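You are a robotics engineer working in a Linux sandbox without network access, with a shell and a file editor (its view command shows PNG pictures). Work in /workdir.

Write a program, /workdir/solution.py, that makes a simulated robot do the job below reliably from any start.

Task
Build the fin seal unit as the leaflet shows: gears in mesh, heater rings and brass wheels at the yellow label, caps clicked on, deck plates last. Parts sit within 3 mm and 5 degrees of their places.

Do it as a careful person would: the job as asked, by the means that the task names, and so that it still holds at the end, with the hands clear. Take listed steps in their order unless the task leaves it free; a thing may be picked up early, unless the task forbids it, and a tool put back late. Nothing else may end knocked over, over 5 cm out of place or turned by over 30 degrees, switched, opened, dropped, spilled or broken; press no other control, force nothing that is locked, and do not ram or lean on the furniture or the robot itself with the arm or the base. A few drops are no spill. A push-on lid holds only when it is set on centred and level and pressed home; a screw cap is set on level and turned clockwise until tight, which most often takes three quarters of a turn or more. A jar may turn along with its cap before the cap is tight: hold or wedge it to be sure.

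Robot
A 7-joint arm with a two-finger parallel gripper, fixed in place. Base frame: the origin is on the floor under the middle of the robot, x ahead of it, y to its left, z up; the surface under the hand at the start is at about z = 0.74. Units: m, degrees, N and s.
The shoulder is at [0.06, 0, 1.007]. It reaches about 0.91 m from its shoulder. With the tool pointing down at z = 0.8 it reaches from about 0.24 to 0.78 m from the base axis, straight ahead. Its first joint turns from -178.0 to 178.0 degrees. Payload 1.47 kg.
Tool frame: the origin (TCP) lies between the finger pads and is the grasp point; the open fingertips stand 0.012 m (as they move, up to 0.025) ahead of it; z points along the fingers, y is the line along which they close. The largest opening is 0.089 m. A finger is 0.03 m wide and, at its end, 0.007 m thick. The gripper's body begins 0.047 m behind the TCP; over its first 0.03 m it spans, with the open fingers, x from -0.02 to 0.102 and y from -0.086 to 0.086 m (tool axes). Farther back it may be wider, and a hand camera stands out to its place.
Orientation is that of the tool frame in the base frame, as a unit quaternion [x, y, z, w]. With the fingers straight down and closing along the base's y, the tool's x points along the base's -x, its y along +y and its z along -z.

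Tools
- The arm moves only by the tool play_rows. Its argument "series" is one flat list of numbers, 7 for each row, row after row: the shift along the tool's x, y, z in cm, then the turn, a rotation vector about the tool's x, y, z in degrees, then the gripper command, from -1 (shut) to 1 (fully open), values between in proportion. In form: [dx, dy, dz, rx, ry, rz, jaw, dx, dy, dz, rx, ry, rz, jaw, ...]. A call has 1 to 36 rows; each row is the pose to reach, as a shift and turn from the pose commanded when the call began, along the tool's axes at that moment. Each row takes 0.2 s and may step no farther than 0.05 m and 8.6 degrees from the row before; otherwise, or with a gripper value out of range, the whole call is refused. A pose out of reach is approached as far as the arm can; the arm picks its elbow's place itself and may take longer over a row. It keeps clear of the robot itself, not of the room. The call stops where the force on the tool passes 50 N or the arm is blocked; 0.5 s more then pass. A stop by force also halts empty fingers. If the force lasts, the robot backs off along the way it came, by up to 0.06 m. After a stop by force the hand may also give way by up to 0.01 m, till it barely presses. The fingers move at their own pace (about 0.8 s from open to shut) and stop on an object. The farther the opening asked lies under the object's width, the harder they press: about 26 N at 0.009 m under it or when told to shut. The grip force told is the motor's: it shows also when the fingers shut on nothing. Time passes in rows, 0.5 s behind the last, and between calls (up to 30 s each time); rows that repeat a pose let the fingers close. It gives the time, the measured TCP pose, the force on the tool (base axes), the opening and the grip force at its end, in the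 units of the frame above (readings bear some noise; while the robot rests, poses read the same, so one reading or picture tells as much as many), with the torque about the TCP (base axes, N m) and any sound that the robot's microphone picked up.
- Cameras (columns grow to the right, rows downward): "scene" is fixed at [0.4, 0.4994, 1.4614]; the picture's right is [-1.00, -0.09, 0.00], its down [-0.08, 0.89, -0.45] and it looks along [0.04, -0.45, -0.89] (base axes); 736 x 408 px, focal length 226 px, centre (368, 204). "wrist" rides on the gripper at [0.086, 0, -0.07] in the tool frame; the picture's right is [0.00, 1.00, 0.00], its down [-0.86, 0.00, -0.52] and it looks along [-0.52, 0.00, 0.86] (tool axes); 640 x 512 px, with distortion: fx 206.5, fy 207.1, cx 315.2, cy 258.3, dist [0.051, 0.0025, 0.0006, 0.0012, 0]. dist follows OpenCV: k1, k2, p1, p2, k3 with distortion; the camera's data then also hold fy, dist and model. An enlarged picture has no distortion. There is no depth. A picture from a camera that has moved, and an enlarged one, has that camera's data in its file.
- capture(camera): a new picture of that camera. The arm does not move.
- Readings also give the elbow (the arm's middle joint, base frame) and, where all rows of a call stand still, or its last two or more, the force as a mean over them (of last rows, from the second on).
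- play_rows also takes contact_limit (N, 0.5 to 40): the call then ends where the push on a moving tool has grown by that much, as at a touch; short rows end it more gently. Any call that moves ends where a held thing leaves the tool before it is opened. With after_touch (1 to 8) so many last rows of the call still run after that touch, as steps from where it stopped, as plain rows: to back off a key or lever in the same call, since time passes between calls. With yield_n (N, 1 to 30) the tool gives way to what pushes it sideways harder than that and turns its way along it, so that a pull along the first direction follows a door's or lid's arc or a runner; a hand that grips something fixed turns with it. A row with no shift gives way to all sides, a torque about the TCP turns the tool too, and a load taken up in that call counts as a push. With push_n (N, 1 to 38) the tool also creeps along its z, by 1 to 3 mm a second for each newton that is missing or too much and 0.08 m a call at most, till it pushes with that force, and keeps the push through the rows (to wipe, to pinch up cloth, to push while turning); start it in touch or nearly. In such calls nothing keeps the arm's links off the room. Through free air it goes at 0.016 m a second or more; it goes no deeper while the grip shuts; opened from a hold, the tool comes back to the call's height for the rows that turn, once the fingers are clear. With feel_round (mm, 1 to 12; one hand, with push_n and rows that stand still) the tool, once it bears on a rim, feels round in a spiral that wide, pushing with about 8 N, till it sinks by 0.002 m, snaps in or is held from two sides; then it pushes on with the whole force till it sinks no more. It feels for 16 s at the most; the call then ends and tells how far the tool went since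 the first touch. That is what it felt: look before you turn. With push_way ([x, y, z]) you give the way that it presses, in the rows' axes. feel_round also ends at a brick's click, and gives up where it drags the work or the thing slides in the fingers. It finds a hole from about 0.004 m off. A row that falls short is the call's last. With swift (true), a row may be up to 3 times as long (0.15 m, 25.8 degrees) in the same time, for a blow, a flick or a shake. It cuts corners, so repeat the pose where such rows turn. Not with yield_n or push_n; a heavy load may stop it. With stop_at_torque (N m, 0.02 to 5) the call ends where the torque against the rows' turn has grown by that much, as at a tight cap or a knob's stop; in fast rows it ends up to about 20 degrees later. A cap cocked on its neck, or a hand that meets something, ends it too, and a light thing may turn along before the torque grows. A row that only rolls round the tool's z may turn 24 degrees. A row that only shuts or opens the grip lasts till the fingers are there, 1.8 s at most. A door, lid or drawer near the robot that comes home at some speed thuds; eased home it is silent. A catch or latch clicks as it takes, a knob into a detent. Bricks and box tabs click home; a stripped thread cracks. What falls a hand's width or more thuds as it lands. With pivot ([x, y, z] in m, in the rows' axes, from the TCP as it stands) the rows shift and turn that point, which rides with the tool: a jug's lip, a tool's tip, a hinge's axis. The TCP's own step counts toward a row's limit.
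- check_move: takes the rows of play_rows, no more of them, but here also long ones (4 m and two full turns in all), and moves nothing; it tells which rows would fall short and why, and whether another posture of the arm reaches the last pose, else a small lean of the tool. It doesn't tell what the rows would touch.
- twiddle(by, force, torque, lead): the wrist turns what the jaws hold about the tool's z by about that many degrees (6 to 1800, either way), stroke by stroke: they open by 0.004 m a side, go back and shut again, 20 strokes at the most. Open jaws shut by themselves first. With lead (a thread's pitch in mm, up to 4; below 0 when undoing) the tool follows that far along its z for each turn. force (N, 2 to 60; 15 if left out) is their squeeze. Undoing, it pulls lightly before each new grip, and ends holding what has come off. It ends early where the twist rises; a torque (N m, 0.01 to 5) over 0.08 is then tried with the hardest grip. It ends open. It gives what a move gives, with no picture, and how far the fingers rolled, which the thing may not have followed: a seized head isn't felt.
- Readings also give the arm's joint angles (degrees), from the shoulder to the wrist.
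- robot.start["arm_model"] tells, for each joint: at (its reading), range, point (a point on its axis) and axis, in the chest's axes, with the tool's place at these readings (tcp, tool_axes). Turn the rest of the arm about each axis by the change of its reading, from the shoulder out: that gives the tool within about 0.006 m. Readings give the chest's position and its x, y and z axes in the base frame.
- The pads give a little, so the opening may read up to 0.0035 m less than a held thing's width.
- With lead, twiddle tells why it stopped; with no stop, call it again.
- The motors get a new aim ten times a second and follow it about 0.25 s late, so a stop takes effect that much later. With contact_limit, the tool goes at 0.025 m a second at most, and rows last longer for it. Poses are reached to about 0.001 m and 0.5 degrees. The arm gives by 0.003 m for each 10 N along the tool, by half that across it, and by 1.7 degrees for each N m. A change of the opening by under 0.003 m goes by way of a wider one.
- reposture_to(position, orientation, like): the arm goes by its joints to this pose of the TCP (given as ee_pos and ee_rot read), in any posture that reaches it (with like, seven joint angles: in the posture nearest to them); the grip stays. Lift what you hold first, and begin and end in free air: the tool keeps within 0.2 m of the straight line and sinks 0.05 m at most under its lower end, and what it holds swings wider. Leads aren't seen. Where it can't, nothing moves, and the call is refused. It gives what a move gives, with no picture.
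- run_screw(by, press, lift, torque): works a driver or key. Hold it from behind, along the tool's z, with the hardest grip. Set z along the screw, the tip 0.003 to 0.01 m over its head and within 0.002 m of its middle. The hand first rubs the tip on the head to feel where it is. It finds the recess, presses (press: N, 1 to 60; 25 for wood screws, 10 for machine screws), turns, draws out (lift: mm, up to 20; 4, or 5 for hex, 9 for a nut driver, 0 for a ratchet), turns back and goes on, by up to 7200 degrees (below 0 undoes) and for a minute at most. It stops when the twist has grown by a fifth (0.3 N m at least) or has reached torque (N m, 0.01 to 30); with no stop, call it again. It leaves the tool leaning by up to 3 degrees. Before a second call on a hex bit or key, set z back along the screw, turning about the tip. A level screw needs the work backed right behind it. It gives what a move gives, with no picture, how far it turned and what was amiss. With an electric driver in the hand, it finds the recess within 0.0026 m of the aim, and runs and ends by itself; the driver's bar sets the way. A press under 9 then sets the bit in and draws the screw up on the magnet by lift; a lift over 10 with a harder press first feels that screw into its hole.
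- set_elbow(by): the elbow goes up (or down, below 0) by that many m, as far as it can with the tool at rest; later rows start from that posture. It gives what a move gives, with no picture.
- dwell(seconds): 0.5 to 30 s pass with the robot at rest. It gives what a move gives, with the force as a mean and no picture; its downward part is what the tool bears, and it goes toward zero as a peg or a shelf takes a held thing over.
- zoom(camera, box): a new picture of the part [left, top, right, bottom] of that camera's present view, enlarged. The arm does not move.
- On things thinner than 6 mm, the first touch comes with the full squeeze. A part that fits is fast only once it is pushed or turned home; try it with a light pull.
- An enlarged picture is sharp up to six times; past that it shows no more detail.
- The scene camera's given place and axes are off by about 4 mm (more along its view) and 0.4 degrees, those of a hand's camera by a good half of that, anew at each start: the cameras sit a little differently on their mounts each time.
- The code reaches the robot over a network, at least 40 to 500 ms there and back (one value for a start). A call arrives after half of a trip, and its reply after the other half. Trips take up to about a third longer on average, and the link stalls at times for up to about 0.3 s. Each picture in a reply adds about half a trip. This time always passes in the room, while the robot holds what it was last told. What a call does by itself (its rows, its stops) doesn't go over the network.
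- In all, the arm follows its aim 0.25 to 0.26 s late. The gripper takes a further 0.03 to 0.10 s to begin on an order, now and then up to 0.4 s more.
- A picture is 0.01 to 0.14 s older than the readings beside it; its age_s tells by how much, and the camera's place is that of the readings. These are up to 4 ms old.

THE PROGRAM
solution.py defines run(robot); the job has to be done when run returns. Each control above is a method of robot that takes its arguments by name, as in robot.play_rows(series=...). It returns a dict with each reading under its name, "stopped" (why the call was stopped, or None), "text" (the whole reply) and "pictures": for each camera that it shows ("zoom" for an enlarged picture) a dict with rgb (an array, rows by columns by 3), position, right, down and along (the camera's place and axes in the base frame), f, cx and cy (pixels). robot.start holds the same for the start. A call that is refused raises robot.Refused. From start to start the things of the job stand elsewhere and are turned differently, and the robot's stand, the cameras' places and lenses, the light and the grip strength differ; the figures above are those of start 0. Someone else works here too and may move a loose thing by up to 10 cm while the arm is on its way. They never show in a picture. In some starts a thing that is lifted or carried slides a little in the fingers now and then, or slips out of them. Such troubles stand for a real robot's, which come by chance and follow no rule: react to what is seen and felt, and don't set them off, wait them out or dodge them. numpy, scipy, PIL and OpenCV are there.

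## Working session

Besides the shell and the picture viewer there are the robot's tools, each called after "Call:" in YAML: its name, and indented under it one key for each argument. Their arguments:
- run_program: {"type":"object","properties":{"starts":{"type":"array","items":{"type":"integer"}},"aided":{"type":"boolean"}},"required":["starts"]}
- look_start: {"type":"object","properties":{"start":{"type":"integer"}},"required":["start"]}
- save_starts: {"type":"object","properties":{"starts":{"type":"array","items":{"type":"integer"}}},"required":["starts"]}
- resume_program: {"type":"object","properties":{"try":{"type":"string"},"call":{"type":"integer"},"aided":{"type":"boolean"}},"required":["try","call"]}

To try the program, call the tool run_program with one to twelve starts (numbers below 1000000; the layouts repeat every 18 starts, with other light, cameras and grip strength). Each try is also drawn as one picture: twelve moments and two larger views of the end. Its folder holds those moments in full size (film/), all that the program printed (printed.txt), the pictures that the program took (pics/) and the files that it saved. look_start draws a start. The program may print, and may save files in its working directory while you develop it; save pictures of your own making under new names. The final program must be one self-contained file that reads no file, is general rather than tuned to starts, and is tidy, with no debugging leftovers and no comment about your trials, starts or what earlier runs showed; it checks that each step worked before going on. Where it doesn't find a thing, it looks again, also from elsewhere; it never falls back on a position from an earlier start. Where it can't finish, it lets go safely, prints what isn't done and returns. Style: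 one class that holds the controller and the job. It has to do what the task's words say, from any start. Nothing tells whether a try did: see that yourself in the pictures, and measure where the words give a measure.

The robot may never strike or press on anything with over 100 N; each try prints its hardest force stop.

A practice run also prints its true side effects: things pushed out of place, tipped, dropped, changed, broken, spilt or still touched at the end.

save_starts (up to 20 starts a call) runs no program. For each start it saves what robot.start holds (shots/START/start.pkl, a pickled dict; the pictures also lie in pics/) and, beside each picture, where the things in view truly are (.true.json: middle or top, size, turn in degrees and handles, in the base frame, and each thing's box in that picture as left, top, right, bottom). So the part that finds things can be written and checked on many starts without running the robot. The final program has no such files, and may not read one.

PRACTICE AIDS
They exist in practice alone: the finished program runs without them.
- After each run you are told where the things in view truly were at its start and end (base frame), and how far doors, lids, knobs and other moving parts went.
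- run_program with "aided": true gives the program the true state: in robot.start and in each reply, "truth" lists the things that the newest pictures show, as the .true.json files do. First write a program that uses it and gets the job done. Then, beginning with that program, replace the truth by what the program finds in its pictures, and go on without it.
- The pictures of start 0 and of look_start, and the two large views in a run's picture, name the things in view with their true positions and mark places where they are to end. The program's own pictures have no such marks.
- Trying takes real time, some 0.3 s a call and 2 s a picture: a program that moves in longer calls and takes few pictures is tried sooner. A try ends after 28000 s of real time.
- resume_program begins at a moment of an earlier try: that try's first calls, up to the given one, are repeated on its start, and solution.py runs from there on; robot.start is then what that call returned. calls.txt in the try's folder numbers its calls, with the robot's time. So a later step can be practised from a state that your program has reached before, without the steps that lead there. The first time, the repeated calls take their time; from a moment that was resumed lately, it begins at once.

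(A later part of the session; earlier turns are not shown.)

```bash
cd /workdir && sed -n 850,1250p dev/src.py
```

```text
            _, normals = self.normals(view, frame, edges)
            uv = self.project(view, self.place(frame, edges[:, :3]) + shifts[:, None])
            across = self.strength(slopes, uv, normals)
            along = self.strength(slopes, uv, normals[:, ::-1] * [-1, 1])
            scores = ((across - along) / (across + along + 0.02)).mean(1)
            if scores.max() > best[0]:
                best = scores.max(), Frame(frame.pos + shifts[scores.argmax()], frame.rot)
        if best[1] is None:
            raise Trouble(f"the {name} is out of view")
        return best[1]

    def fit(self, views, name, frame, freedom, ranges, axes=None, calibrate=False):
        """Fits a thing's edges to the pictures; gives its frame and the share of edges that agree.

        freedom holds how far it may shift (m) along and turn (degrees) about the axes (its own, if none);
        ranges holds how far from each edge the picture is searched, round by round.
        """
        spread = np.r_[freedom[:3], np.radians(freedom[3:]), [0.006] * 3 * calibrate, [0.004] * 3 * calibrate]
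        shown = [self.visible(view, name, frame) for view in views]
        if sum(map(len, shown)) < 12:
            return frame, 0.0
        mount, x, axes = self.mount, np.zeros(len(spread)), frame.rot if axes is None else axes

        def unpack(x):
            x = x * spread
            moved = Frame(frame.pos + axes.apply(x[:3]), Rotation.from_rotvec(axes.apply(x[3:6])) * frame.rot)
            return moved, mount + x[6:] if calibrate else mount

        def misses(x, matches):
            moved, seat = unpack(x)
            return np.concatenate([((self.project(view, self.place(moved, edges[:, :3]), seat) - uv) * n).sum(1)
                                   for view, edges, (uv, n, _) in zip(views, shown, matches)])

        for reach in ranges:
            moved, self.mount = unpack(x)
            matches = [self.nearest_edges(view, moved, edges, reach) for view, edges in zip(views, shown)]
            clear = np.concatenate([match[2] for match in matches])
            noise = np.concatenate([np.full(len(edges), 0.3 + 0.12 * reach * self.scale(view, moved))
                                    for view, edges in zip(views, shown)])
            for _ in range(4):
                miss = misses(x, matches)
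                slope = np.array([misses(x + 1e-3 * e, matches) - miss for e in np.eye(len(x))]).T / 1e-3
                weight = clear / (noise ** 2 + miss ** 2) / 4
                x -= np.linalg.solve(slope.T * weight @ slope + np.eye(len(x)), slope.T * weight @ miss + x)
        moved, self.mount = unpack(x)
        matches = [self.nearest_edges(view, moved, edges, max(0.7 * MM, ranges[-1]))
                   for view, edges in zip(views, shown)]
        agree = np.abs(misses(x, matches)) < np.maximum(2 * noise, 0.6 * MM * self.scale(views[0], moved))
        return moved, float((agree & np.concatenate([match[2] for match in matches])).mean())

    def nearest_edges(self, view, frame, edges, reach):
        """For each point of a model's edges, the picture's edge beside it and whether there is one."""
        uv, normals = self.normals(view, frame, edges)
        span = max(2.0, reach * self.scale(view, frame))
        steps = np.arange(-span - 0.5, span + 0.75, 0.5)
        across = self.strength(view["slopes"], uv + steps[:, None, None] * normals, normals)
        peaks = (across[1:-1] >= across[2:]) & (across[1:-1] > across[:-2])
        rating = np.sqrt(across[1:-1]) * peaks * np.exp(-(steps[1:-1, None] / span) ** 2)
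        at, each = rating.argmax(0) + 1, np.arange(len(uv))
        before, peak, after = (across[at + i, each] for i in (-1, 0, 1))
        offset = steps[at] + np.clip(0.25 * (before - after) / np.minimum(before - 2 * peak + after, -1e-9), -0.5, 0.5)
        found = uv + offset[:, None] * normals
        along = self.strength(view["slopes"], found, normals[:, ::-1] * [-1, 1])
        return found, normals, (rating.max(0) > 0) & (peak > 0.012) & (peak > 1.5 * along)

    @staticmethod
    def grid(reach, step):
        span = np.arange(-reach, reach + step / 2, step)
        return np.array([[x, y, 0] for x in span for y in span])

    def measure(self, view, name, frame):
        """The exact frame of a level part that lies within a few millimetres of the given one."""
        kind = KINDS[name]
        if name == "deck plate":
            turns = np.add.outer([0, 180], np.arange(-2.5, 2.6, 0.5)).ravel()
            shifts = self.grid(8 * MM, 0.8 * MM)
        else:
            turns = np.arange(9) * 40 / kind.teeth if kind.teeth else [0]
            shifts = self.grid(5 * MM, 0.5 * MM)
        frame = self.best_match(view, name, [Frame(frame.pos, self.spin(t) * frame.rot) for t in turns], shifts)
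        turn = 3.0 if len(turns) > 1 else 0.0
        return self.fit([view], name, frame, (2 * MM, 2 * MM, 0, 0, 0, turn), (1.0 * MM, 0.7 * MM, 0.5 * MM))

    def span(self, name, frame, margin):
        """Points round a thing, for a picture that takes it in."""
        points = self.surface(name)
        return self.place(frame, points[:, :3] + margin * points[:, 3:] * [1, 1, 0])

    def overlook(self, point, heading, tilt, distance, above=0.34):
        """The pose from which the hand's camera sees the point that far above the picture's middle."""
        rot = self.downward(heading, tilt)
        sight = self.eye_axes.T @ [0, -above, np.sqrt(1 - above ** 2)]
        return self.in_reach(Frame(point - rot.apply(self.eye + distance * sight), rot))

    def measure_base(self):
        """Views the base from all sides. The first time, that also gives the table and the camera's seat."""
        views, bearing, first = [], self.polar(self.base.pos)[1], not self.mount.any()
        for turn, tilt in ((140, 0), (70, 28), (0, 0), (-70, 28), (-140, 0)):
            self.travel(self.overlook(self.base.pos + 0.04 * UP, bearing + turn, tilt, 0.27))
            views.append(self.look(self.span("base", self.base, 0.015), 230 if self.held else 290))
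        turned = [Frame(self.base.pos, self.spin(t) * self.base.rot) for t in np.arange(-3, 3.1, 0.5)]
        matches = [self.best_match(view, "base", turned, self.grid(14 * MM, MM)) for view in views]
        # A camera that sits a little aside on its mount sees the base off by the same shift from every side.
        terms = np.vstack([np.c_[np.eye(2), view["axes"][:2, :2].T * -first] for view in views])
        x, y, *aside = np.linalg.lstsq(terms, np.ravel([match.pos[:2] for match in matches]), rcond=None)[0]
        self.mount[3:5] += aside
        frame = self.flat((x, y), np.median([self.wrap(self.yaw(match.rot) - self.yaw(self.base.rot))
                                             for match in matches]) + self.yaw(self.base.rot))
        for ranges in ((5, 4, 3), (3, 2, 1.5, 1, 1)):
            frame, share = self.fit(views, "base", frame, (0.01, 0.01, 0.01 * first, 0, 0, 3),
                                    np.multiply(ranges, MM), calibrate=first)
        self.note("calibrated", share, frame.pos * 1000, self.yaw(frame.rot), np.degrees(self.mount[:3]), self.mount[3:] * 1000)  #D
        if share > 0.5:
            self.base, self.table = frame, frame.pos[2]
        elif first:
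            self.mount = np.zeros(6)
        return share > 0.5

    def locate_base(self):
        """Measures the base where it is thought to be; if it is not there, searches for it."""
        if self.base is not None and self.measure_base():
            return
        views = self.survey(with_base=True)
        if self.base is None or not self.measure_base():
            raise Trouble("the base was not found")
        # The camera's seat is known now, so the same pictures give truer places.
        self.loose = [part for part in self.loose if part.get("stray")]
        self.digest(views)

    # ---------------------------------------------------------------- finding a part that lies anyhow

    def silhouette(self, view, points, margin):
        """A mask of the picture over a convex thing."""
        mask = np.zeros(view["rgb"].shape[:2], np.float32)
        hull = cv2.convexHull(np.clip(self.project(view, points), -9999, 9999).astype(np.int32))
        cv2.fillConvexPoly(mask, hull, 1)
        return cv2.polylines(mask, [hull], True, 1, int(1 + 2 * margin * view["f"] / 0.3))

    @staticmethod
    def broad(mask, radius):
        """Those parts of a mask that a disc of that radius fits into."""
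        mask = cv2.morphologyEx(mask.astype(np.uint8), cv2.MORPH_CLOSE, np.ones((5, 5), np.uint8))
        core = cv2.distanceTransform(mask, cv2.DIST_L2, 5) > radius
        return cv2.distanceTransform(np.uint8(~core), cv2.DIST_L2, 5) < 1.2 * radius

    def prisms(self, things):
        """The name and the corners of each prism of the things; the base's plate comes first."""
        return [(name, self.place(frame, np.vstack([outline[:, :3] + z * UP for z in heights])))
                for name, frame in things for outline, *heights in self.solids(name, 4 * MM)]

    def idler_map(self, view, maps, things):
        """The idler has the table's colour: it shows against the base, and elsewhere by its many edges."""
        tan, prisms = np.maximum(maps["table"], maps["idler"]), self.prisms(things)
        rough = np.sqrt(view["slopes"][..., 0] + view["slopes"][..., 2]) * cv2.erode(np.float32(tan > 0.3), np.ones((7, 7)))
        for _, points in prisms:
            rough *= 1 - self.silhouette(view, points, 5 * MM)
        rough = self.ramp(cv2.GaussianBlur(rough, (0, 0), 2.5 * MM * view["f"] / 0.3), 0.008, 0.02)
        return np.maximum(rough, tan * self.silhouette(view, prisms[0][1], 0))

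    def evidence(self, view, name, things):
        """For each pixel, how much it speaks for a part of that kind that is none of the known things."""
        maps = self.colours(view["rgb"], self.past_hand(view) > 0.5, 0.3 / view["f"])
        like, shiny = self.idler_map(view, maps, things) if name == "idler" else maps[name], name in SHINY
        matrix = self.camera(view) @ self.plane(self.map_corner, MAP_STEP, self.table)
        explained = 1 - cv2.warpPerspective(self.tabletop, matrix, like.shape[::-1])
        if len(self.leaflet):
            explained = np.maximum(explained, self.silhouette(view, self.leaflet, 6 * MM))
        if shiny and KINDS[name].band:
            explained = np.maximum(explained, self.broad(like > 0.4, 0.02 * view["f"] / 0.3))
        for thing, points in self.prisms(things)[1:]:
            mask = self.silhouette(view, points, 1.5 * MM)
            if thing == "steel gear" and shiny:
                explained = np.maximum(explained, mask * cv2.dilate(maps[thing], np.ones((5, 5))))
            elif thing == name or shiny or (maps[name] * mask).sum() > 0.2 * mask.sum():
                explained = np.maximum(explained, mask)
        against = 0.15 if shiny else 0.3 + 0.5 * np.maximum(maps["table"], maps["base"])
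        view["evidence"], view["seen"] = (like * (1 - explained) - against * (maps["seen"] - like)), maps["seen"]
        view["depth"] = self.depth(view, np.vstack([self.shell(*thing, 2 * MM) for thing in things]))

    def depth(self, view, points):
        """For each pixel, how far off the nearest of the points is."""
        depth, away = np.ones(view["rgb"].shape[:2], np.float32), (points - view["position"]) @ view["axes"][2]
        col, row = np.clip(self.project(view, points).round(), 0, np.subtract(depth.shape[::-1], 1)).astype(int).T
        np.minimum.at(depth, (row, col), away)
        return cv2.erode(depth, np.ones((int(0.01 * view["f"]) | 1,) * 2, np.uint8))

    def pattern(self, name):
        """A part's coloured points and its edges, about its middle.

        An edge is a point, its direction, the normals of its two sides and whether it is sharp.
        """
        kind = KINDS[name]
        spacing, top = min(kind.radius / 4, 0.009), kind.floor or kind.height
        points, edges = self.surface(name, spacing).copy(), []

        def add(line, one, other, sharp=1):
            edges.append(np.hstack([line, 0 * line[:, :3] + one, 0 * line[:, :3] + other, 0 * line[:, :1] + sharp]))

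        for outline, low, high in self.solids(name, spacing)[bool(kind.teeth):]:
            out = np.cross(outline[:, 3:], UP)
            for z, normal in ((high, UP), (low, -UP))[:2 - bool(low)]:
                add(outline + [0, 0, z, 0, 0, 0], out, normal)
            for z in np.linspace(low, high, 5)[1:4] if kind.band else ():
                add(np.c_[outline[:, :3] + z * UP, 0 * out + UP],
                    *(self.spin(turn / len(out)).apply(out) for turn in (-180, 180)), sharp=0)
        for z, normal in ((top, UP), (0, -UP)):
            for turn, side in itertools.product(range(kind.teeth), (-1, 1)):
                flank = np.array([[kind.radius - 2.1 * MM, side * 1.5 * MM, z], [1, -0.2 * side, 0]])
                add(self.spin(360 * turn / kind.teeth).apply(flank).reshape(1, 6), normal, normal)
            for x in () if kind.band else (-PIN[0], PIN[0]):
                add(self.circle(x, HOLE_Y, z, HOLE_RADIUS, 20), normal, normal)
        if kind.band:
            for radius in kind.rims[1:]:
                add(self.circle(0, 0, kind.height, radius, 16), UP, UP)
            for radius in kind.rims[1:] or (BORE,):
                add(self.circle(0, 0, 0, radius, 16), -UP, -UP)
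            radius = np.hypot(points[:, 0], points[:, 1])
            points[:, :2] *= np.minimum((kind.root or 1) / (radius[:, None] + 1e-9), 1)
            covered = (points[:, 2] == kind.floor) & (points[:, 5] > 0) & (radius < kind.grip / 2)
            points = points[(points[:, 5] == 0) | (radius >= kind.band[0]) & (radius <= kind.band[1] + MM) & ~covered]
        edges = np.vstack(edges)
        points[:, 2] -= top / 2
        edges[:, 2] -= top / 2
        return points.astype(np.float32), edges.astype(np.float32), top / 2

    def agreement(self, views, pattern, places, turns):
        """For each of many poses, how well the pictures show the part's colour and its edges there."""
        (points, edges, half), colour, outline = pattern, 0.0, 0.0
        for view in views:
            camera = self.camera(view)
            matrix = (camera[:, :3] @ turns).transpose(0, 2, 1).astype(np.float32)
            origin = (places @ camera[:, :3].T + camera[:, 3])[:, None].astype(np.float32)
            eye = np.einsum("nij,ni->nj", turns, view["position"] - places).astype(np.float32)
            eye /= np.linalg.norm(eye, axis=1, keepdims=True)
            highest = np.where(eye[:, 2:] > -0.3, 1, half + 0.1 * MM)
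            seen = points[:, :3] @ matrix + origin
            facing = np.maximum(eye @ points[:, 3:].T, 0) * (points[:, 2] < highest)
            uv = seen[..., :2] / seen[..., 2:]
            facing *= seen[..., 2] < self.sample(view["depth"], uv) + 5 * MM
            colour += (self.sample(view["evidence"], uv) * facing).mean(1) / 0.28
            seen, way = edges[:, :3] @ matrix + origin, edges[:, 3:6] @ matrix
            uv = seen[..., :2] / seen[..., 2:]
            x, y = np.moveaxis(way[..., :2] - uv * way[..., 2:], 2, 0)
            one, other = eye @ edges[:, 6:9].T, eye @ edges[:, 9:12].T
            shown = (np.maximum(one, other) > 0) & (np.minimum(one, other) < edges[:, 12]) & (edges[:, 2] < highest)
            xx, xy, yy = np.moveaxis(self.sample(view["soft"], uv), 2, 0)
            along = np.maximum((xx * x * x + 2 * xy * x * y + yy * y * y) / (x * x + y * y + 1e-9), 0)
            across, along = np.sqrt(np.maximum(xx + yy - along, 0)), np.sqrt(along)
            outline += ((across - along) / (across + along + 0.02) * shown).sum(1) / (shown.sum(1) + 1e-9)
        return colour / len(views), outline / len(views)

    def find_pose(self, views, name, places):
        """The part's best pose near any of the places: tries many at random, then betters the best step by step."""
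        pattern, random = self.pattern(name), np.random.default_rng(0)
        points, _, half = pattern
        levers = np.sqrt((points[:, :3] ** 2).sum(1, keepdims=True) - points[:, :3] ** 2).max(0)
        angles = random.uniform([-180, -25, -180], [180, 25, 180], (len(places), 3))
        turns = Rotation.from_euler("ZYX", angles, degrees=True).as_matrix()

        def sunk(places, turns):
            spots = places[:, None] + points[:, :3] @ turns.transpose(0, 2, 1)
            inside = (spots[..., 2] < self.on_map(self.relief, spots) - 2 * MM).mean(1)
            return 50 * np.maximum(self.table - spots[..., 2].min(1) - MM, 0) + 2 * np.maximum(inside - 0.05, 0)

        def rated(places, turns):
            colour, outline = self.agreement(views, pattern, places, turns)
            return 0.6 * colour + outline - sunk(places, turns)

        def bettered(places, turns, count, largest, smallest):
            for step, size in enumerate(np.geomspace(largest, smallest, 6)):
                for view in views:
                    blur = np.clip(0.5 * size, 0.3 * MM, 1.2 * MM) * view["f"] / 0.3
                    view["soft"] = cv2.GaussianBlur(view["slopes"], (0, 0), blur)
                if step == 0:
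                    best = np.argsort(-rated(places, turns))[:count]
                    places, turns = places[best], turns[best]
                noise = random.normal(0, size, (count, 60, 6)) * random.random((count, 60, 1))
                noise[:, 0] = 0
                spins = Rotation.from_rotvec((noise[..., 3:] / levers).reshape(-1, 3)).as_matrix()
                places, turns = (places[:, None] + noise[..., :3]).reshape(-1, 3), np.repeat(turns, 60, 0) @ spins
                best = rated(places, turns).reshape(count, 60).argmax(1) + 60 * np.arange(count)
                places, turns = places[best], turns[best]
            order = np.argsort(-rated(places, turns))
            return places[order], turns[order]

        places, turns = bettered(places, turns, 24, 6 * MM, 2 * MM)
        rolls = np.c_[180 * random.integers(2, size=4000), random.uniform(-180, 180, 4000)]
        near = places[0] + random.normal(0, KINDS[name].height / 3, (4000, 3))
        rolled = bettered(near, turns[0] @ Rotation.from_euler("ZX", rolls, degrees=True).as_matrix(),
                          24, 4 * MM, 1.5 * MM)
        yaws = np.degrees(np.arctan2(turns[0, 1, 0], turns[0, 0, 0])) + rolls[:1000, 0] + rolls[:1000, 1] / 40
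        level = bettered(near[:1000] * [1, 1, 0] + (self.table + half) * UP, self.spin(yaws[:, None]).as_matrix(),
                         6, 3 * MM, 1.5 * MM)
        places, turns = (np.vstack([a[:4], b[:7], c[:3]]) for a, b, c in zip((places, turns), rolled, level))
        # One face is easily taken for the other, so each pose is also tried turned over and a thickness aside.
        places = np.vstack([places + side * 2 * half * turns[:, :, 2] for side in (0, 0, -1, 1)])
        places, turns = bettered(places, np.vstack([turns] + [turns * [1, -1, -1]] * 3), 44, 3.5 * MM, MM)
        places, turns = bettered(places, turns, 6, MM, 0.25 * MM)
        colour, outline = self.agreement(views, pattern, places[:1], turns[:1])
        frame = Frame(places[0] - turns[0] @ (half * UP), Rotation.from_matrix(turns[0]))
        self.last = sunk(places[:1], turns[:1])[0]  #D
        return frame, float(colour[0]), float(outline[0] - sunk(places[:1], turns[:1])[0])

    def votes(self, views, name, cells):
        """For each point in the room, how well the pictures that show it agree on the part's colour there."""
        total, count = 0.0, 0.0
        for view in views:
            uv, blur = self.project(view, cells), 0.5 * min(KINDS[name].radius, 0.025) * view["f"] / 0.3
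            total += np.sqrt(self.sample(cv2.GaussianBlur(np.maximum(view["evidence"], 0), (0, 0), blur), uv))
            count += self.sample(view["seen"], uv)
        return total / np.maximum(count, min(len(views), 3))

    def any_lying(self, views, name, centre, half):
        """The parts of that kind within half of the centre. One that is not upright on the table is a stray."""
        kind, found = KINDS[name], []
        cells = np.array([self.grid(half, 5 * MM) + np.r_[centre[:2], self.table + z]
                          for z in np.arange(5, 100, 5) * MM])
        for _ in range(4):
            votes = self.votes(views, name, cells)
            if votes.max() < 0.3 - self.leniency:
                break
            peak = cells[np.unravel_index(votes.argmax(), votes.shape)]
            odds = (votes ** 6 * (np.linalg.norm(cells - peak, axis=2) < 0.03 + kind.radius)).ravel()
            places = np.random.default_rng(0).choice(cells.reshape(-1, 3), 5000, p=odds / odds.sum())
            frame, colour, outline = self.find_pose(views, name, places)
            if name in REVERSIBLE and frame.rot.apply(UP)[2] < 0:
                frame = self.chain(frame, Frame(kind.height * UP, self.downward(0)))
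            part = {"name": name, "frame": self.squared(name, frame), "score": min(1.6 * outline + 0.2 * colour, 1)}
            part["stray"] = (self.lean(frame.rot) > (12 if kind.band else 4)
                             or abs(frame.pos[2] - self.table) > 4 * MM)
            self.note("lying", name, votes.max(), colour, outline, self.middle(part) * 1000, "lean", self.lean(frame.rot), part["stray"], "sunk", self.last)  #D
            part["c"], part["o"], part["v"] = colour, outline, votes.max()  #D
            least = 0.28 + 0.07 * (name in SHINY) - 0.1 * colour if colour > 0.2 else 0.5
            if outline > least - self.leniency and self.is_borne(part, found) and all(
                    np.linalg.norm(self.middle(part) - self.middle(other)) > 0.015 for other in found):
                found.append(part)
            for view in views:
                for points in (self.shell(name, frame), self.circle(*peak, 6 * MM)[:, :3]):
                    view["evidence"] = np.minimum(view["evidence"], 1 - self.silhouette(view, points, 2 * MM))
        return [part if part["stray"] else dict(part, frame=self.flat(self.middle(part), self.yaw(part["frame"].rot)))
                for part in found]

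    def is_borne(self, part, others):
        """Whether the part rests on the table or on something else."""
        shell = self.shell(part["name"], part["frame"])
        things = self.things() + [(other["name"], other["frame"]) for other in others]
        gap = cKDTree(np.vstack([self.shell(*thing) for thing in things])).query(shell)[0].min()
        return min(gap, shell[:, 2].min() - self.table) < 6 * MM

    def squared(self, name, frame):
        """A round part on the table lies on a face or squarely on its side: the frame, set right to that."""
        lean, axis = self.lean(frame.rot), np.cross(UP, frame.rot.apply(UP))
        off, lowest = self.wrap(lean, 90), self.shell(name, frame)[:, 2].min()
        if not KINDS[name].band or lean < 45 or abs(off) > 10 or lowest > self.table + 3 * MM:
            return frame
        return self.turned(frame, self.place(frame, KINDS[name].height / 2 * UP), -off * axis / np.linalg.norm(axis))

    def middle(self, part):
        return self.place(part["frame"], KINDS[part["name"]].height / 2 * UP)

    def hunt(self, name, point, half=0.16):
        """Looks at a place from four sides and maps it anew; gives the parts of that kind, however they lie."""
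        centre, views = np.r_[point[:2], self.table + 0.03], []
        self.opening = FULL_OPENING
        for turn in np.array([135, 45, -45, -135]) * np.copysign(1, self.wrist_turn(self.aim)):
            self.travel(self.overlook(centre, self.polar(centre)[1] + turn, 0, 0.24 + 0.5 * half, 0.1))
            views.append(self.look(self.circle(*centre, half + 0.01)[:, :3], 330))
        self.loose = [part for part in self.loose
                      if part["name"] != name or np.linalg.norm(self.middle(part)[:2] - centre[:2]) > half - 0.02]
        plain = [part for view in views for part in self.round_parts(view, centre, half) if part["score"] > 0.7]
        self.remember([part for part in plain if part["name"] != name])
        self.weigh(views, name)
        found = self.any_lying(views, name, centre, half)
        self.loose = [part for part in self.loose + [part for part in plain if part["name"] == name]
                      if all(np.linalg.norm(self.middle(part) - self.middle(new)) > 0.015 for new in found)]
        self.remember(found)
        return found

    def weigh(self, views, name):
        """Marks in each view what may be a part of that kind other than those that are known for sure."""
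        unsure = [part["frame"] for part in self.loose if part["score"] < 0.7]
        things = [thing for thing in self.things() if not any(thing[1] is frame for frame in unsure)]
        for view in views:
            self.evidence(view, name, things)
        self.relief = self.heights([thing for thing in things if thing[1].pos[2] < self.table + 0.04])

    def heights(self, things):
        """A map of how high the things stand, shrunk a little at their sides."""
        points = np.vstack([self.shell(*thing, 2 * MM) for thing in things])
        relief = np.full((MAP_SIZE, MAP_SIZE), self.table, np.float32)
        col, row = np.clip(((points[:, :2] - self.map_corner) / MAP_STEP).round(), 0, MAP_SIZE - 1).astype(int).T
        np.maximum.at(relief, (row, col), points[:, 2])
        return cv2.erode(relief, np.ones((3, 3), np.uint8))

    def suspects(self, views, name):
        """The places on the table where a sweep shows the part's colour though no part is known there."""
        self.weigh(views, name)
        cells = self.map_cells(self.table + 0.011)
        votes = np.max([self.votes(views[i:i + 2], name, cells) for i in range(len(views) - 1)], axis=0)
        votes *= cv2.erode(self.tabletop, np.ones((7, 7), np.uint8))
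        peaks = (votes == cv2.dilate(votes, np.ones((41, 41), np.uint8))) & (votes > 0.35)
```

```bash
cd /workdir && sed -n 1250,1600p dev/src.py
```

```text
        peaks = (votes == cv2.dilate(votes, np.ones((41, 41), np.uint8))) & (votes > 0.35)
        self.note("suspects", np.c_[votes[peaks], cells[peaks] * 1000])  #D
        return cells[peaks][np.argsort(-votes[peaks])]

    # ---------------------------------------------------------------- picking

    def seat(self, slot):
        return self.chain(self.base, Frame(np.r_[slot.xy, slot.z], self.spin(slot.turn)))

    def grasp(self, name, frame, heading, tilt=0.0):
        """The tool's pose for taking the part, the fingertips' lowest corner just over its floor."""
        kind, lean = KINDS[name], np.radians(tilt)
        point = self.place(frame, [0, np.mean(RAIL_Y) if name == "deck plate" else 0, 0])
        tip = point + (kind.floor + 3.2 * MM + 0.015 * np.sin(lean)) * UP
        if tilt:
            tip += self.spin(heading).apply([0.0105 * np.cos(lean), 0, 0])
        rot = self.downward(heading, tilt)
        return Frame(tip - self.fingertip(kind.grip) * rot.apply(UP), rot)

    def rate(self, tool, opening, obstacles):
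        """How good a pose is to come down to: room for the hand, then an easy posture."""
        turn, room = abs(self.wrist_turn(tool)), np.minimum(self.clearances(tool, opening, obstacles), 0.008)
        return (0.6 * room.min() + 0.4 * room.mean() - (turn > WRIST_TURN)
                - 1e-5 * abs(turn - 90) - 3e-6 * abs(self.wrist_turn(tool) - self.wrist_turn(self.aim)))

    def failed_at(self, point):
        """The tool's poses in the attempts that failed at this place."""
        return [tool for place, tool in self.failures if np.linalg.norm(place[:2] - point[:2]) < 0.015]

    def choose_grasp(self, part):
        """The heading and tilt for taking a part; the hand leans only for what lies far out."""
        name, frame = part["name"], part["frame"]
        bearing = self.polar(frame.pos)[1]
        if name == "deck plate":
            ways = [(self.yaw(frame.rot) + turn, 0) for turn in (0, 180)]
        else:
            ways = [(bearing + turn, 0) for turn in range(-160, 161, 10)]
            ways += [(bearing + turn, tilt) for turn in range(-30, 31, 10) for tilt in (20, 30, 40, 50)]
        obstacles, opening = self.obstacles(part), KINDS[name].grip + 0.012
        tried = [self.yaw(tool.rot) for tool in self.failed_at(frame.pos)]

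        def rating(way):
            (heading, tilt), tool = way, self.grasp(name, frame, *way)
            spare = min(self.spare_reach(tool), self.spare_reach(self.lifted(tool, 0.06)))
            lack = 30 * min(spare, 0) + 0.5 * min(spare - 0.01, 0) * (tilt > 0)
            return (self.rate(tool, opening, obstacles) + lack - 0.006 * (tilt > 0) - 5e-5 * tilt
                    - 0.002 * sum(abs(self.wrap(heading - before)) < 45 for before in tried))

        self.note("grasp way", np.array(max(ways, key=rating)) - [bearing, 0], "rating", 1000 * max(map(rating, ways)), "r", self.polar(frame.pos)[0])  #D
        return max(ways, key=rating)

    def sight(self, frame, half, lowest_row=400):
        """Looks round a place; gives the parts that lie there."""
        view = self.look(self.place(frame, self.circle(0, 0, 0.01, half)[:, :3]), lowest_row)
        found = self.round_parts(view, frame.pos, half)
        if half > PLATE_HALF[0] + 0.02:
            corner, size = frame.pos[:2] - 0.28, int(0.56 / MAP_STEP)
            maps = self.top_view(view, corner, size, MAP_STEP, self.table + 0.01)
            found += self.plates([view], maps["deck plate"], corner)
        self.note("sight", [(p["name"][:5], round(p["score"], 2), *np.round(p["frame"].pos[:2] * 1000).astype(int).tolist()) for p in found])  #D
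        return found

    def searches(self, name):
        """Looks for a missing part ever farther afield, pausing after each look."""
        yield
        if self.failures:
            yield self.hunt(name, self.base.pos)
        for _ in range(2):
            views = self.survey()
            yield
            for point in self.suspects(views, name)[:3]:
                yield self.hunt(name, point, 0.16 if name == "deck plate" else 0.09)

    def find(self, name):
        """The part of that kind to take next, a stray before all others. Any that is missing is looked for."""
        def rank(part):
            return part["score"] - 0.1 * len(self.failed_at(self.middle(part)))

        needed = sum(slot.name == name for slot in SLOTS[len(self.done):])
        for _ in self.searches(name):
            parts = [part for part in self.loose if part["name"] == name]
            if sum(part["score"] > 0.6 for part in parts) >= needed:
                break
        if not parts:
            self.leniency = min(self.leniency + 0.04, 0.1)
            raise Trouble(f"no {name} was found")
        return max(sorted(parts, key=rank)[-needed:], key=lambda part: rank(part) + 0.5 * part.get("stray", False))

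    def approach(self, part):
        """Brings the hand over the part and sees whether it still lies there; gives it as now seen."""
        name, self.focus = part["name"], part["frame"].pos
        self.opening = FULL_OPENING
        self.travel(self.raised(self.grasp(name, part["frame"], *self.choose_grasp(part))))
        found = self.sight(part["frame"], 0.18 if name == "deck plate" else 0.125)
        self.forget(part)
        self.remember(found)
        same = [other for other in self.loose if other["name"] == name and not other.get("stray") and any(
            seen["name"] == name and self.covers(name, other["frame"], seen["frame"].pos) for seen in found)]
        if not same:
            raise Trouble(f"the {name} is not where it was seen")
        part = max(same, key=lambda p: p["score"] - 5 * np.linalg.norm(p["frame"].pos - self.focus))
        self.focus = part["frame"].pos
        return part

    def examine(self, part):
        """Measures a loose part in a close picture."""
        name, frame = part["name"], part["frame"]
        view = self.look(self.span(name, frame, 0.011))
        frame, share = self.measure(view, name, frame)
        self.note("measured", name, share, frame.pos * 1000, self.yaw(frame.rot), "moved", (frame.pos - part["frame"].pos) * 1000)  #D
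        if share < 0.65:
            raise Trouble(f"the {name} does not lie as it was seen")
        if name == "cap":  #D
            self.note("bore", self.fit([view], "spacer", frame, (0.5 * MM, 0.5 * MM, 0, 0, 0, 0), (0.7 * MM,))[1] - share)  #D
        if name == "cap" and self.fit([view], "spacer", frame, (0.5 * MM, 0.5 * MM, 0, 0, 0, 0), (0.7 * MM,))[1] > share - 0.12:
            raise Trouble("the cap lies upside down")
        part["frame"] = frame

    def pick(self, part):
        """Takes the part from the table; gives the tilt that this needed."""
        part = self.approach(part)
        name, kind = part["name"], KINDS[part["name"]]
        heading, tilt = self.choose_grasp(part)
        tool = self.grasp(name, part["frame"], heading, tilt)
        self.travel(self.raised(tool))
        self.opening = kind.grip + 0.012
        if not self.play([self.lifted(tool, 0.04)], contact_limit=8):
            raise Trouble(f"something stands over the {name}")
        self.examine(part)
        if name == "deck plate":
            heading += self.wrap(self.yaw(part["frame"].rot) - heading, 180)
        tool = self.grasp(name, part["frame"], heading, tilt)
        self.settle(self.lifted(tool, 0.022), 0.8 * MM)
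        if not self.rise(tool.pos[2] - self.measured().pos[2], contact_limit=6):
            raise Trouble(f"the fingers met something beside the {name}")
        self.close_on(part, tool, kind.grip)
        return tilt

    def close_on(self, part, tool, width):
        """Shuts the fingers on the part and makes sure that they have it."""
        self.set_fingers(0.0)
        self.note("gripped", self.state["width"], self.state["grasp_force"], self.state["wrist_force"], self.state["moment"], self.local(self.measured(), tool.pos) * 1000)  #D
        if abs(self.state["width"] - width + MM) > 3 * MM:
            raise Trouble(f"the {part['name']} is not between the fingers")
        meant = self.chain(self.invert(tool), part["frame"])
        x, _, z = self.local(self.measured(), part["frame"].pos)
        hold = Frame(np.array([x, meant.pos[1], z]), meant.rot)
        self.held = Held(part["name"], hold, hold, width)
        self.forget(part)

    def fetch(self, name):
        """Gets a part of that kind upright into the hand; a stray, or one from far out, is first laid down anew."""
        part = self.find(name)
        for _ in range(8):
            if self.is_awkward(part):
                part = self.rescue(part)
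            elif self.pick(part):
                part = self.put_down()
            else:
                return
        raise Trouble(f"the {name} could not be set upright")

    # ---------------------------------------------------------------- picking up a stray

    def is_awkward(self, part):
        """Whether the usual grip won't do: the part is a stray or hemmed in, or that grip has failed on it."""
        name, frame = part["name"], part["frame"]
        if part.get("stray") or len(self.failed_at(self.middle(part))) > 1:
            return True
        tool = self.grasp(name, frame, *self.choose_grasp(part))
        self.note("finger room", 1000 * self.clearances(tool, KINDS[name].grip + 0.012, self.obstacles(part)))  #D
        room = self.clearances(tool, KINDS[name].grip + 0.012, self.obstacles(part))
        return room[:2].min() < 1.5 * MM or room.min() < -MM

    def pinches(self, name, frame):
        """The ways to pinch a part, in its own frame: closing direction, width and the points that bear."""
        kind = KINDS[name]
        if name == "deck plate":
            bands = ((kind.grip, np.mean(RAIL_Y), (0.01, kind.height)), (2 * PLATE_HALF[1], 0, (0, kind.floor)))
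            ways = [([0, side, 0], width, [[x, y, z] for x in (-0.008, 0.008) for z in np.linspace(*zs, 3)])
                    for width, y, zs in bands for side in (-1, 1)]
            ways += [(side * UP, kind.floor, [[x, y, kind.floor / 2] for x in (-0.008, 0.008) for y in (-0.024, -0.02)])
                     for side in (-1, 1)]
            return [(closing, width, np.add(points, [x, 0, 0])) for closing, width, points in ways for x in (0, -0.025, 0.025)]
        top, up = kind.floor or kind.height, frame.rot.inv().apply(UP)
        ways = [(side * UP, top, self.circle(0, 0, top / 2, kind.radius - 3 * MM)[:, :3]) for side in (-1, 1)]
        for width, low, high in {(kind.grip, kind.floor, kind.height), (2 * kind.radius, 0, top)}:
            ways += [(self.spin(np.degrees(np.arctan2(up[1], up[0])) + turn).apply([1, 0, 0]), width,
                      np.linspace(low, high, 5)[:, None] * UP) for turn in range(0, 360, 15)]
        return ways

    def stray_poses(self, part):
        """The tool's poses that pinch the part, each with the width and with how well the pads cover it."""
        frame = part["frame"]
        for closing, width, points in self.pinches(part["name"], frame):
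            y = frame.rot.apply(closing)
            if abs(y[2]) > 0.6:
                continue
            roll = Rotation.from_euler("x", -np.arcsin(y[2]))
            for tilt in range(-30, 61, 10):
                rot = self.downward(np.degrees(np.arctan2(y[1], y[0])) + 90) * roll * Rotation.from_euler(
                    "y", tilt, degrees=True)
                seen = rot.inv().apply(self.place(frame, points))
                for aside, depth in itertools.product((-8 * MM, 0, 8 * MM), np.array([4, 7, 10, 14]) * MM):
                    tip = np.r_[seen.mean(0)[:2] + [aside, 0], seen[:, 2].min() + depth]
                    inside = np.minimum(0.015 - abs(seen[:, 0] - tip[0]), tip[2] - seen[:, 2])
                    cover = min(self.ramp(inside, 0, 6 * MM).sum() / 4, 1)
                    if cover > 0.3:
                        yield Frame(rot.apply(tip - self.fingertip(width) * UP), rot), width, cover

    def laying(self, name, hold, width):
        """The hand's best attitude for setting the part down, how far from ideal that is and the gap left under it.

        A part rights itself from a moderate lean; failing that, it is best stood squarely on its side.
        """
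        kind, ups = KINDS[name], self.attitudes.inv().apply(UP)
        corners = self.hand_corners(width)
        hand = ((corners @ ups.T).min(axis=(1, 2)) - HAND_MARGINS[:, None]).min(0)
        gap = np.maximum((self.shell(name, hold, 6 * MM) @ ups.T).min(0) - hand + MM, 0)
        upright = ups @ hold.rot.apply(UP)
        lean = np.degrees(np.arccos(np.clip(abs(upright) if name in REVERSIBLE else upright, -1, 1)))
        tipping = np.degrees(np.arctan2(min(kind.radius, 0.025), kind.floor or kind.height / 2))
        miss = np.where(lean < tipping - 10, lean, 90 + 4 * abs(lean - 90)) + 6 * gap / MM + 1000 * (gap > 6 * MM)
        miss += 1000 * (name == "deck plate") * (abs(ups @ hold.rot.apply([1, 0, 0])) > 0.1)
        best = np.argmin(miss + 5 * abs(ups[:, 0]) + 15 * abs(ups[:, 1]))
        return self.attitudes[best], miss[best], gap[best]

    def choose_pinch(self, part):
        """A pose and width for taking a stray, if any: room for the hand, a sure grip, a way to set it upright."""
        name, frame = part["name"], part["frame"]
        everything = np.vstack([self.obstacles(part), self.shell(name, frame)])
        obstacles = everything[np.linalg.norm(everything - self.middle(part), axis=1) < 0.3]
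        tried, rated = self.failed_at(self.middle(part)), []
        for tool, width, cover in self.stray_poses(part):
            lowest = (self.hand_corners(width) @ tool.rot.as_matrix()[2]).min(axis=(1, 2)) + tool.pos[2]
            if (lowest - HAND_MARGINS).min() > self.table + MM and self.is_easy(tool):
                miss = self.laying(name, self.chain(self.invert(tool), frame), width)[1]
                again = sum((tool.rot * before.rot.inv()).magnitude() < np.radians(25) for before in tried)
                off_middle = abs(self.local(tool, self.middle(part))[0]) * (name == "deck plate")
                rated.append((40 * cover - np.clip(miss, 10, 200) - 0.15 * (180 - self.lean(tool.rot)) - 25 * again
                              - 300 * off_middle, tool, width))
        best = (-np.inf,)
        for rating, tool, width in sorted(rated, key=lambda way: -way[0]):
            if rating < best[0]:
                break
            room = min(3.5 * MM, self.wrist_room(tool, everything))
            for pose in (tool, self.backed(tool, 0.015), self.backed(tool, 0.03), self.lifted(self.backed(tool, 0.03), 0.03)):
                if rating - self.crowding(room) > best[0]:
                    room = min(room, self.clearances(pose, width + FINGER_GAP, obstacles).min())
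            if rating - self.crowding(room) > best[0]:
                best = rating - self.crowding(room), room, tool, width
        if len(best) == 1 or best[1] < self.least_room(tried) or len(tried) % 4 == 3:
            return None
        self.note("pinch", len(rated), best[0], "room", best[1] * 1000, "width", best[3], "turn", self.wrist_turn(best[2]), "x,y up", np.degrees(np.arcsin(best[2].rot.as_matrix()[2, :2])), "miss, gap", np.multiply(self.laying(name, self.chain(self.invert(best[2]), frame), best[3])[1:], [1, 1000]))  #D
        return best[2:]

    @staticmethod
    def least_room(tried):
        """The clearance at which the hand still feels its way in; it uses up its margins as attempts fail."""
        return -MM * min(1 + 1.5 * len(tried), 5)

    @staticmethod
    def crowding(room):
        return 1e4 * (3.5 * MM - room) + 8e4 * max(MM - room, 0)

    def backed(self, tool, by):
        return Frame(self.place(tool, -by * UP), tool.rot)

    def way_out(self, part, tool, width):
        """The shift, before going straight up, on which the part and the hand rub least on other things."""
        surface, obstacles = self.surface(part["name"], 3 * MM), self.obstacles(part, 2 * MM)
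        obstacles = obstacles[np.linalg.norm(obstacles - tool.pos, axis=1) < 0.2]
        solid = np.hypot(surface[:, 0], surface[:, 1]) > BORE + 2 * MM
        body, tree = self.place(part["frame"], surface[solid, :3] - MM * surface[solid, 3:]), cKDTree(obstacles)

        def rubbing(shift):
            length = np.linalg.norm(shift)
            way = np.vstack([np.linspace(shift, 0, int(length / 0.003), False), shift + np.outer(range(3, 70, 3), MM * UP)])
            hits = np.isfinite(tree.query(body + way[:, None], distance_upper_bound=1.5 * MM)[0]).sum()
            room = min(self.clearances(Frame(tool.pos + by, tool.rot), width, obstacles[::3]).min() for by in way[:-8:4])
            self.last = hits, room  #D
            return hits / len(body) + 5 * length + 200 * max(-room, 0)

        best = min((self.spin(self.yaw(self.base.rot) + bearing).apply([length, 0, rise]) * MM
                    for length in (0, 3, 6, 10, 15, 25, 40) for rise in (2, 2 + length / 2)
                    for bearing in range(0, 360, 30 if length else 360)), key=rubbing)
        self.note("way out", self.base.rot.inv().apply(best) * 1000, rubbing(best), self.last, "straight", rubbing(2 * MM * UP), self.last)  #D
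        return best

    def reach_in(self, part, tool, opening):
        """Brings the fingers gently down their own length to a pose beside the part."""
        before = self.backed(tool, 0.03)
        self.travel(self.lifted(self.raised(before), max(before.pos[2] - self.table - 0.1, 0)))
        self.opening = opening
        if not self.play([self.lifted(before, 0.03), before], contact_limit=8):
            raise Trouble(f"something stands over the {part['name']}")
        self.settle(before, MM)
        self.play([Frame(self.aim.pos + tool.pos - before.pos, self.aim.rot)], contact_limit=6)
        self.note("at stray", self.local(self.measured(), tool.pos) * 1000, self.state["joint angles"])  #D
        self.look(self.span(part["name"], part["frame"], 0.02))  #D
        if np.linalg.norm(self.measured().pos - tool.pos) > 5 * MM:
            raise Trouble(f"the fingers met something beside the {part['name']}")

    def pushes(self, part, obstacles):
        """Ways to push a part into the open with one finger: a rating, the first pose, the opening and the shift."""
        middle, shell = self.middle(part), self.shell(part["name"], part["frame"])
        tree = cKDTree(obstacles[obstacles[:, 2] > shell[:, 2].min() + 4 * MM])

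        def freedom(bearing):
            gaps = tree.query(middle + np.outer(np.linspace(0.01, PUSH, 9), self.spin(bearing).apply([1, 0, 0])))[0]
            return gaps.min() + 0.3 * min(gaps[-1], 0.03)

        for bearing in sorted(np.arange(0, 360, 15) + self.yaw(self.base.rot), key=freedom)[-8:]:
            (way, across), free = self.spin(bearing).apply(np.eye(3)[:2]), freedom(bearing)
            for turn, opening, side in itertools.product((0, 90, 180, 270), (0.0, 0.03, 0.06, FULL_OPENING), (-1, 1)):
                rot = self.downward(bearing + turn)
                half, breadth = (0.015, 1) if turn % 180 == 0 else (0.004 + 0.0075 * (opening == 0), 2.7)
                touch = Frame(middle - way * (((middle - shell) @ way).max() + half)
                              - rot.apply([0, side * (opening / 2 + 0.004), self.fingertip(opening)]), rot)
                if abs(self.wrist_turn(touch)) > WRIST_TURN or self.spare_reach(self.lifted(touch, 0.03)) < 0:
                    continue
                for gap, aside, up in np.array(list(itertools.product((1.5, 4, 8), range(-4, 5, 2), (-2, 1, 4)))) * MM:
                    tool = Frame(touch.pos - gap * way + breadth * aside * across + up * UP, rot)
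                    yield free - 0.3 * abs(aside) - 0.5 * up, tool, opening, PUSH * way

    def nudge(self, part):
        """Pushes a part that the fingers cannot get round out into the open."""
        obstacles, tried = self.obstacles(part), self.failed_at(self.middle(part))
        away = np.linalg.norm(obstacles - self.middle(part), axis=1)
        shell, close, obstacles = self.shell(part["name"], part["frame"]), obstacles[away < 0.06], obstacles[away < 0.3]
        best = (-np.inf,)
        for rating, tool, opening, shift in sorted(self.pushes(part, obstacles), key=lambda push: -push[0]):
            rating -= 0.005 * sum(np.linalg.norm(tool.pos[:2] - before.pos[:2]) < 0.01 for before in tried)
            room = 3 * MM
            for share, points in [(0, close), (0, shell)] + [(share, obstacles) for share in (0, 0.5, 1, 0.25, 0.75)]:
                room = min(room, self.clearances(Frame(tool.pos + share * shift, tool.rot), opening, points).min())
                if room < self.least_room(tried) or rating + 4 * room <= best[0]:
                    break
            else:
                best = rating + 4 * room, tool, opening, shift
                self.last = room  #D
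        if len(best) == 1:
            raise Trouble(f"the fingers cannot get at the {part['name']}")
        _, tool, opening, shift = best
        self.note("nudge", best[0] * 1000, "room", self.last * 1000, self.local(self.base, tool.pos) * 1000, self.yaw(tool.rot) - self.yaw(self.base.rot), opening, self.base.rot.inv().apply(shift) * 1000)  #D
        self.failures.append((self.focus, tool))
        self.reach_in(part, tool, opening)
        self.play([Frame(self.aim.pos + shift, self.aim.rot)], contact_limit=8)
        self.look(self.span(part["name"], part["frame"], 0.06))  #D
        self.play([Frame(self.aim.pos - 0.04 * shift, self.aim.rot)])
        self.rise_clear()
```

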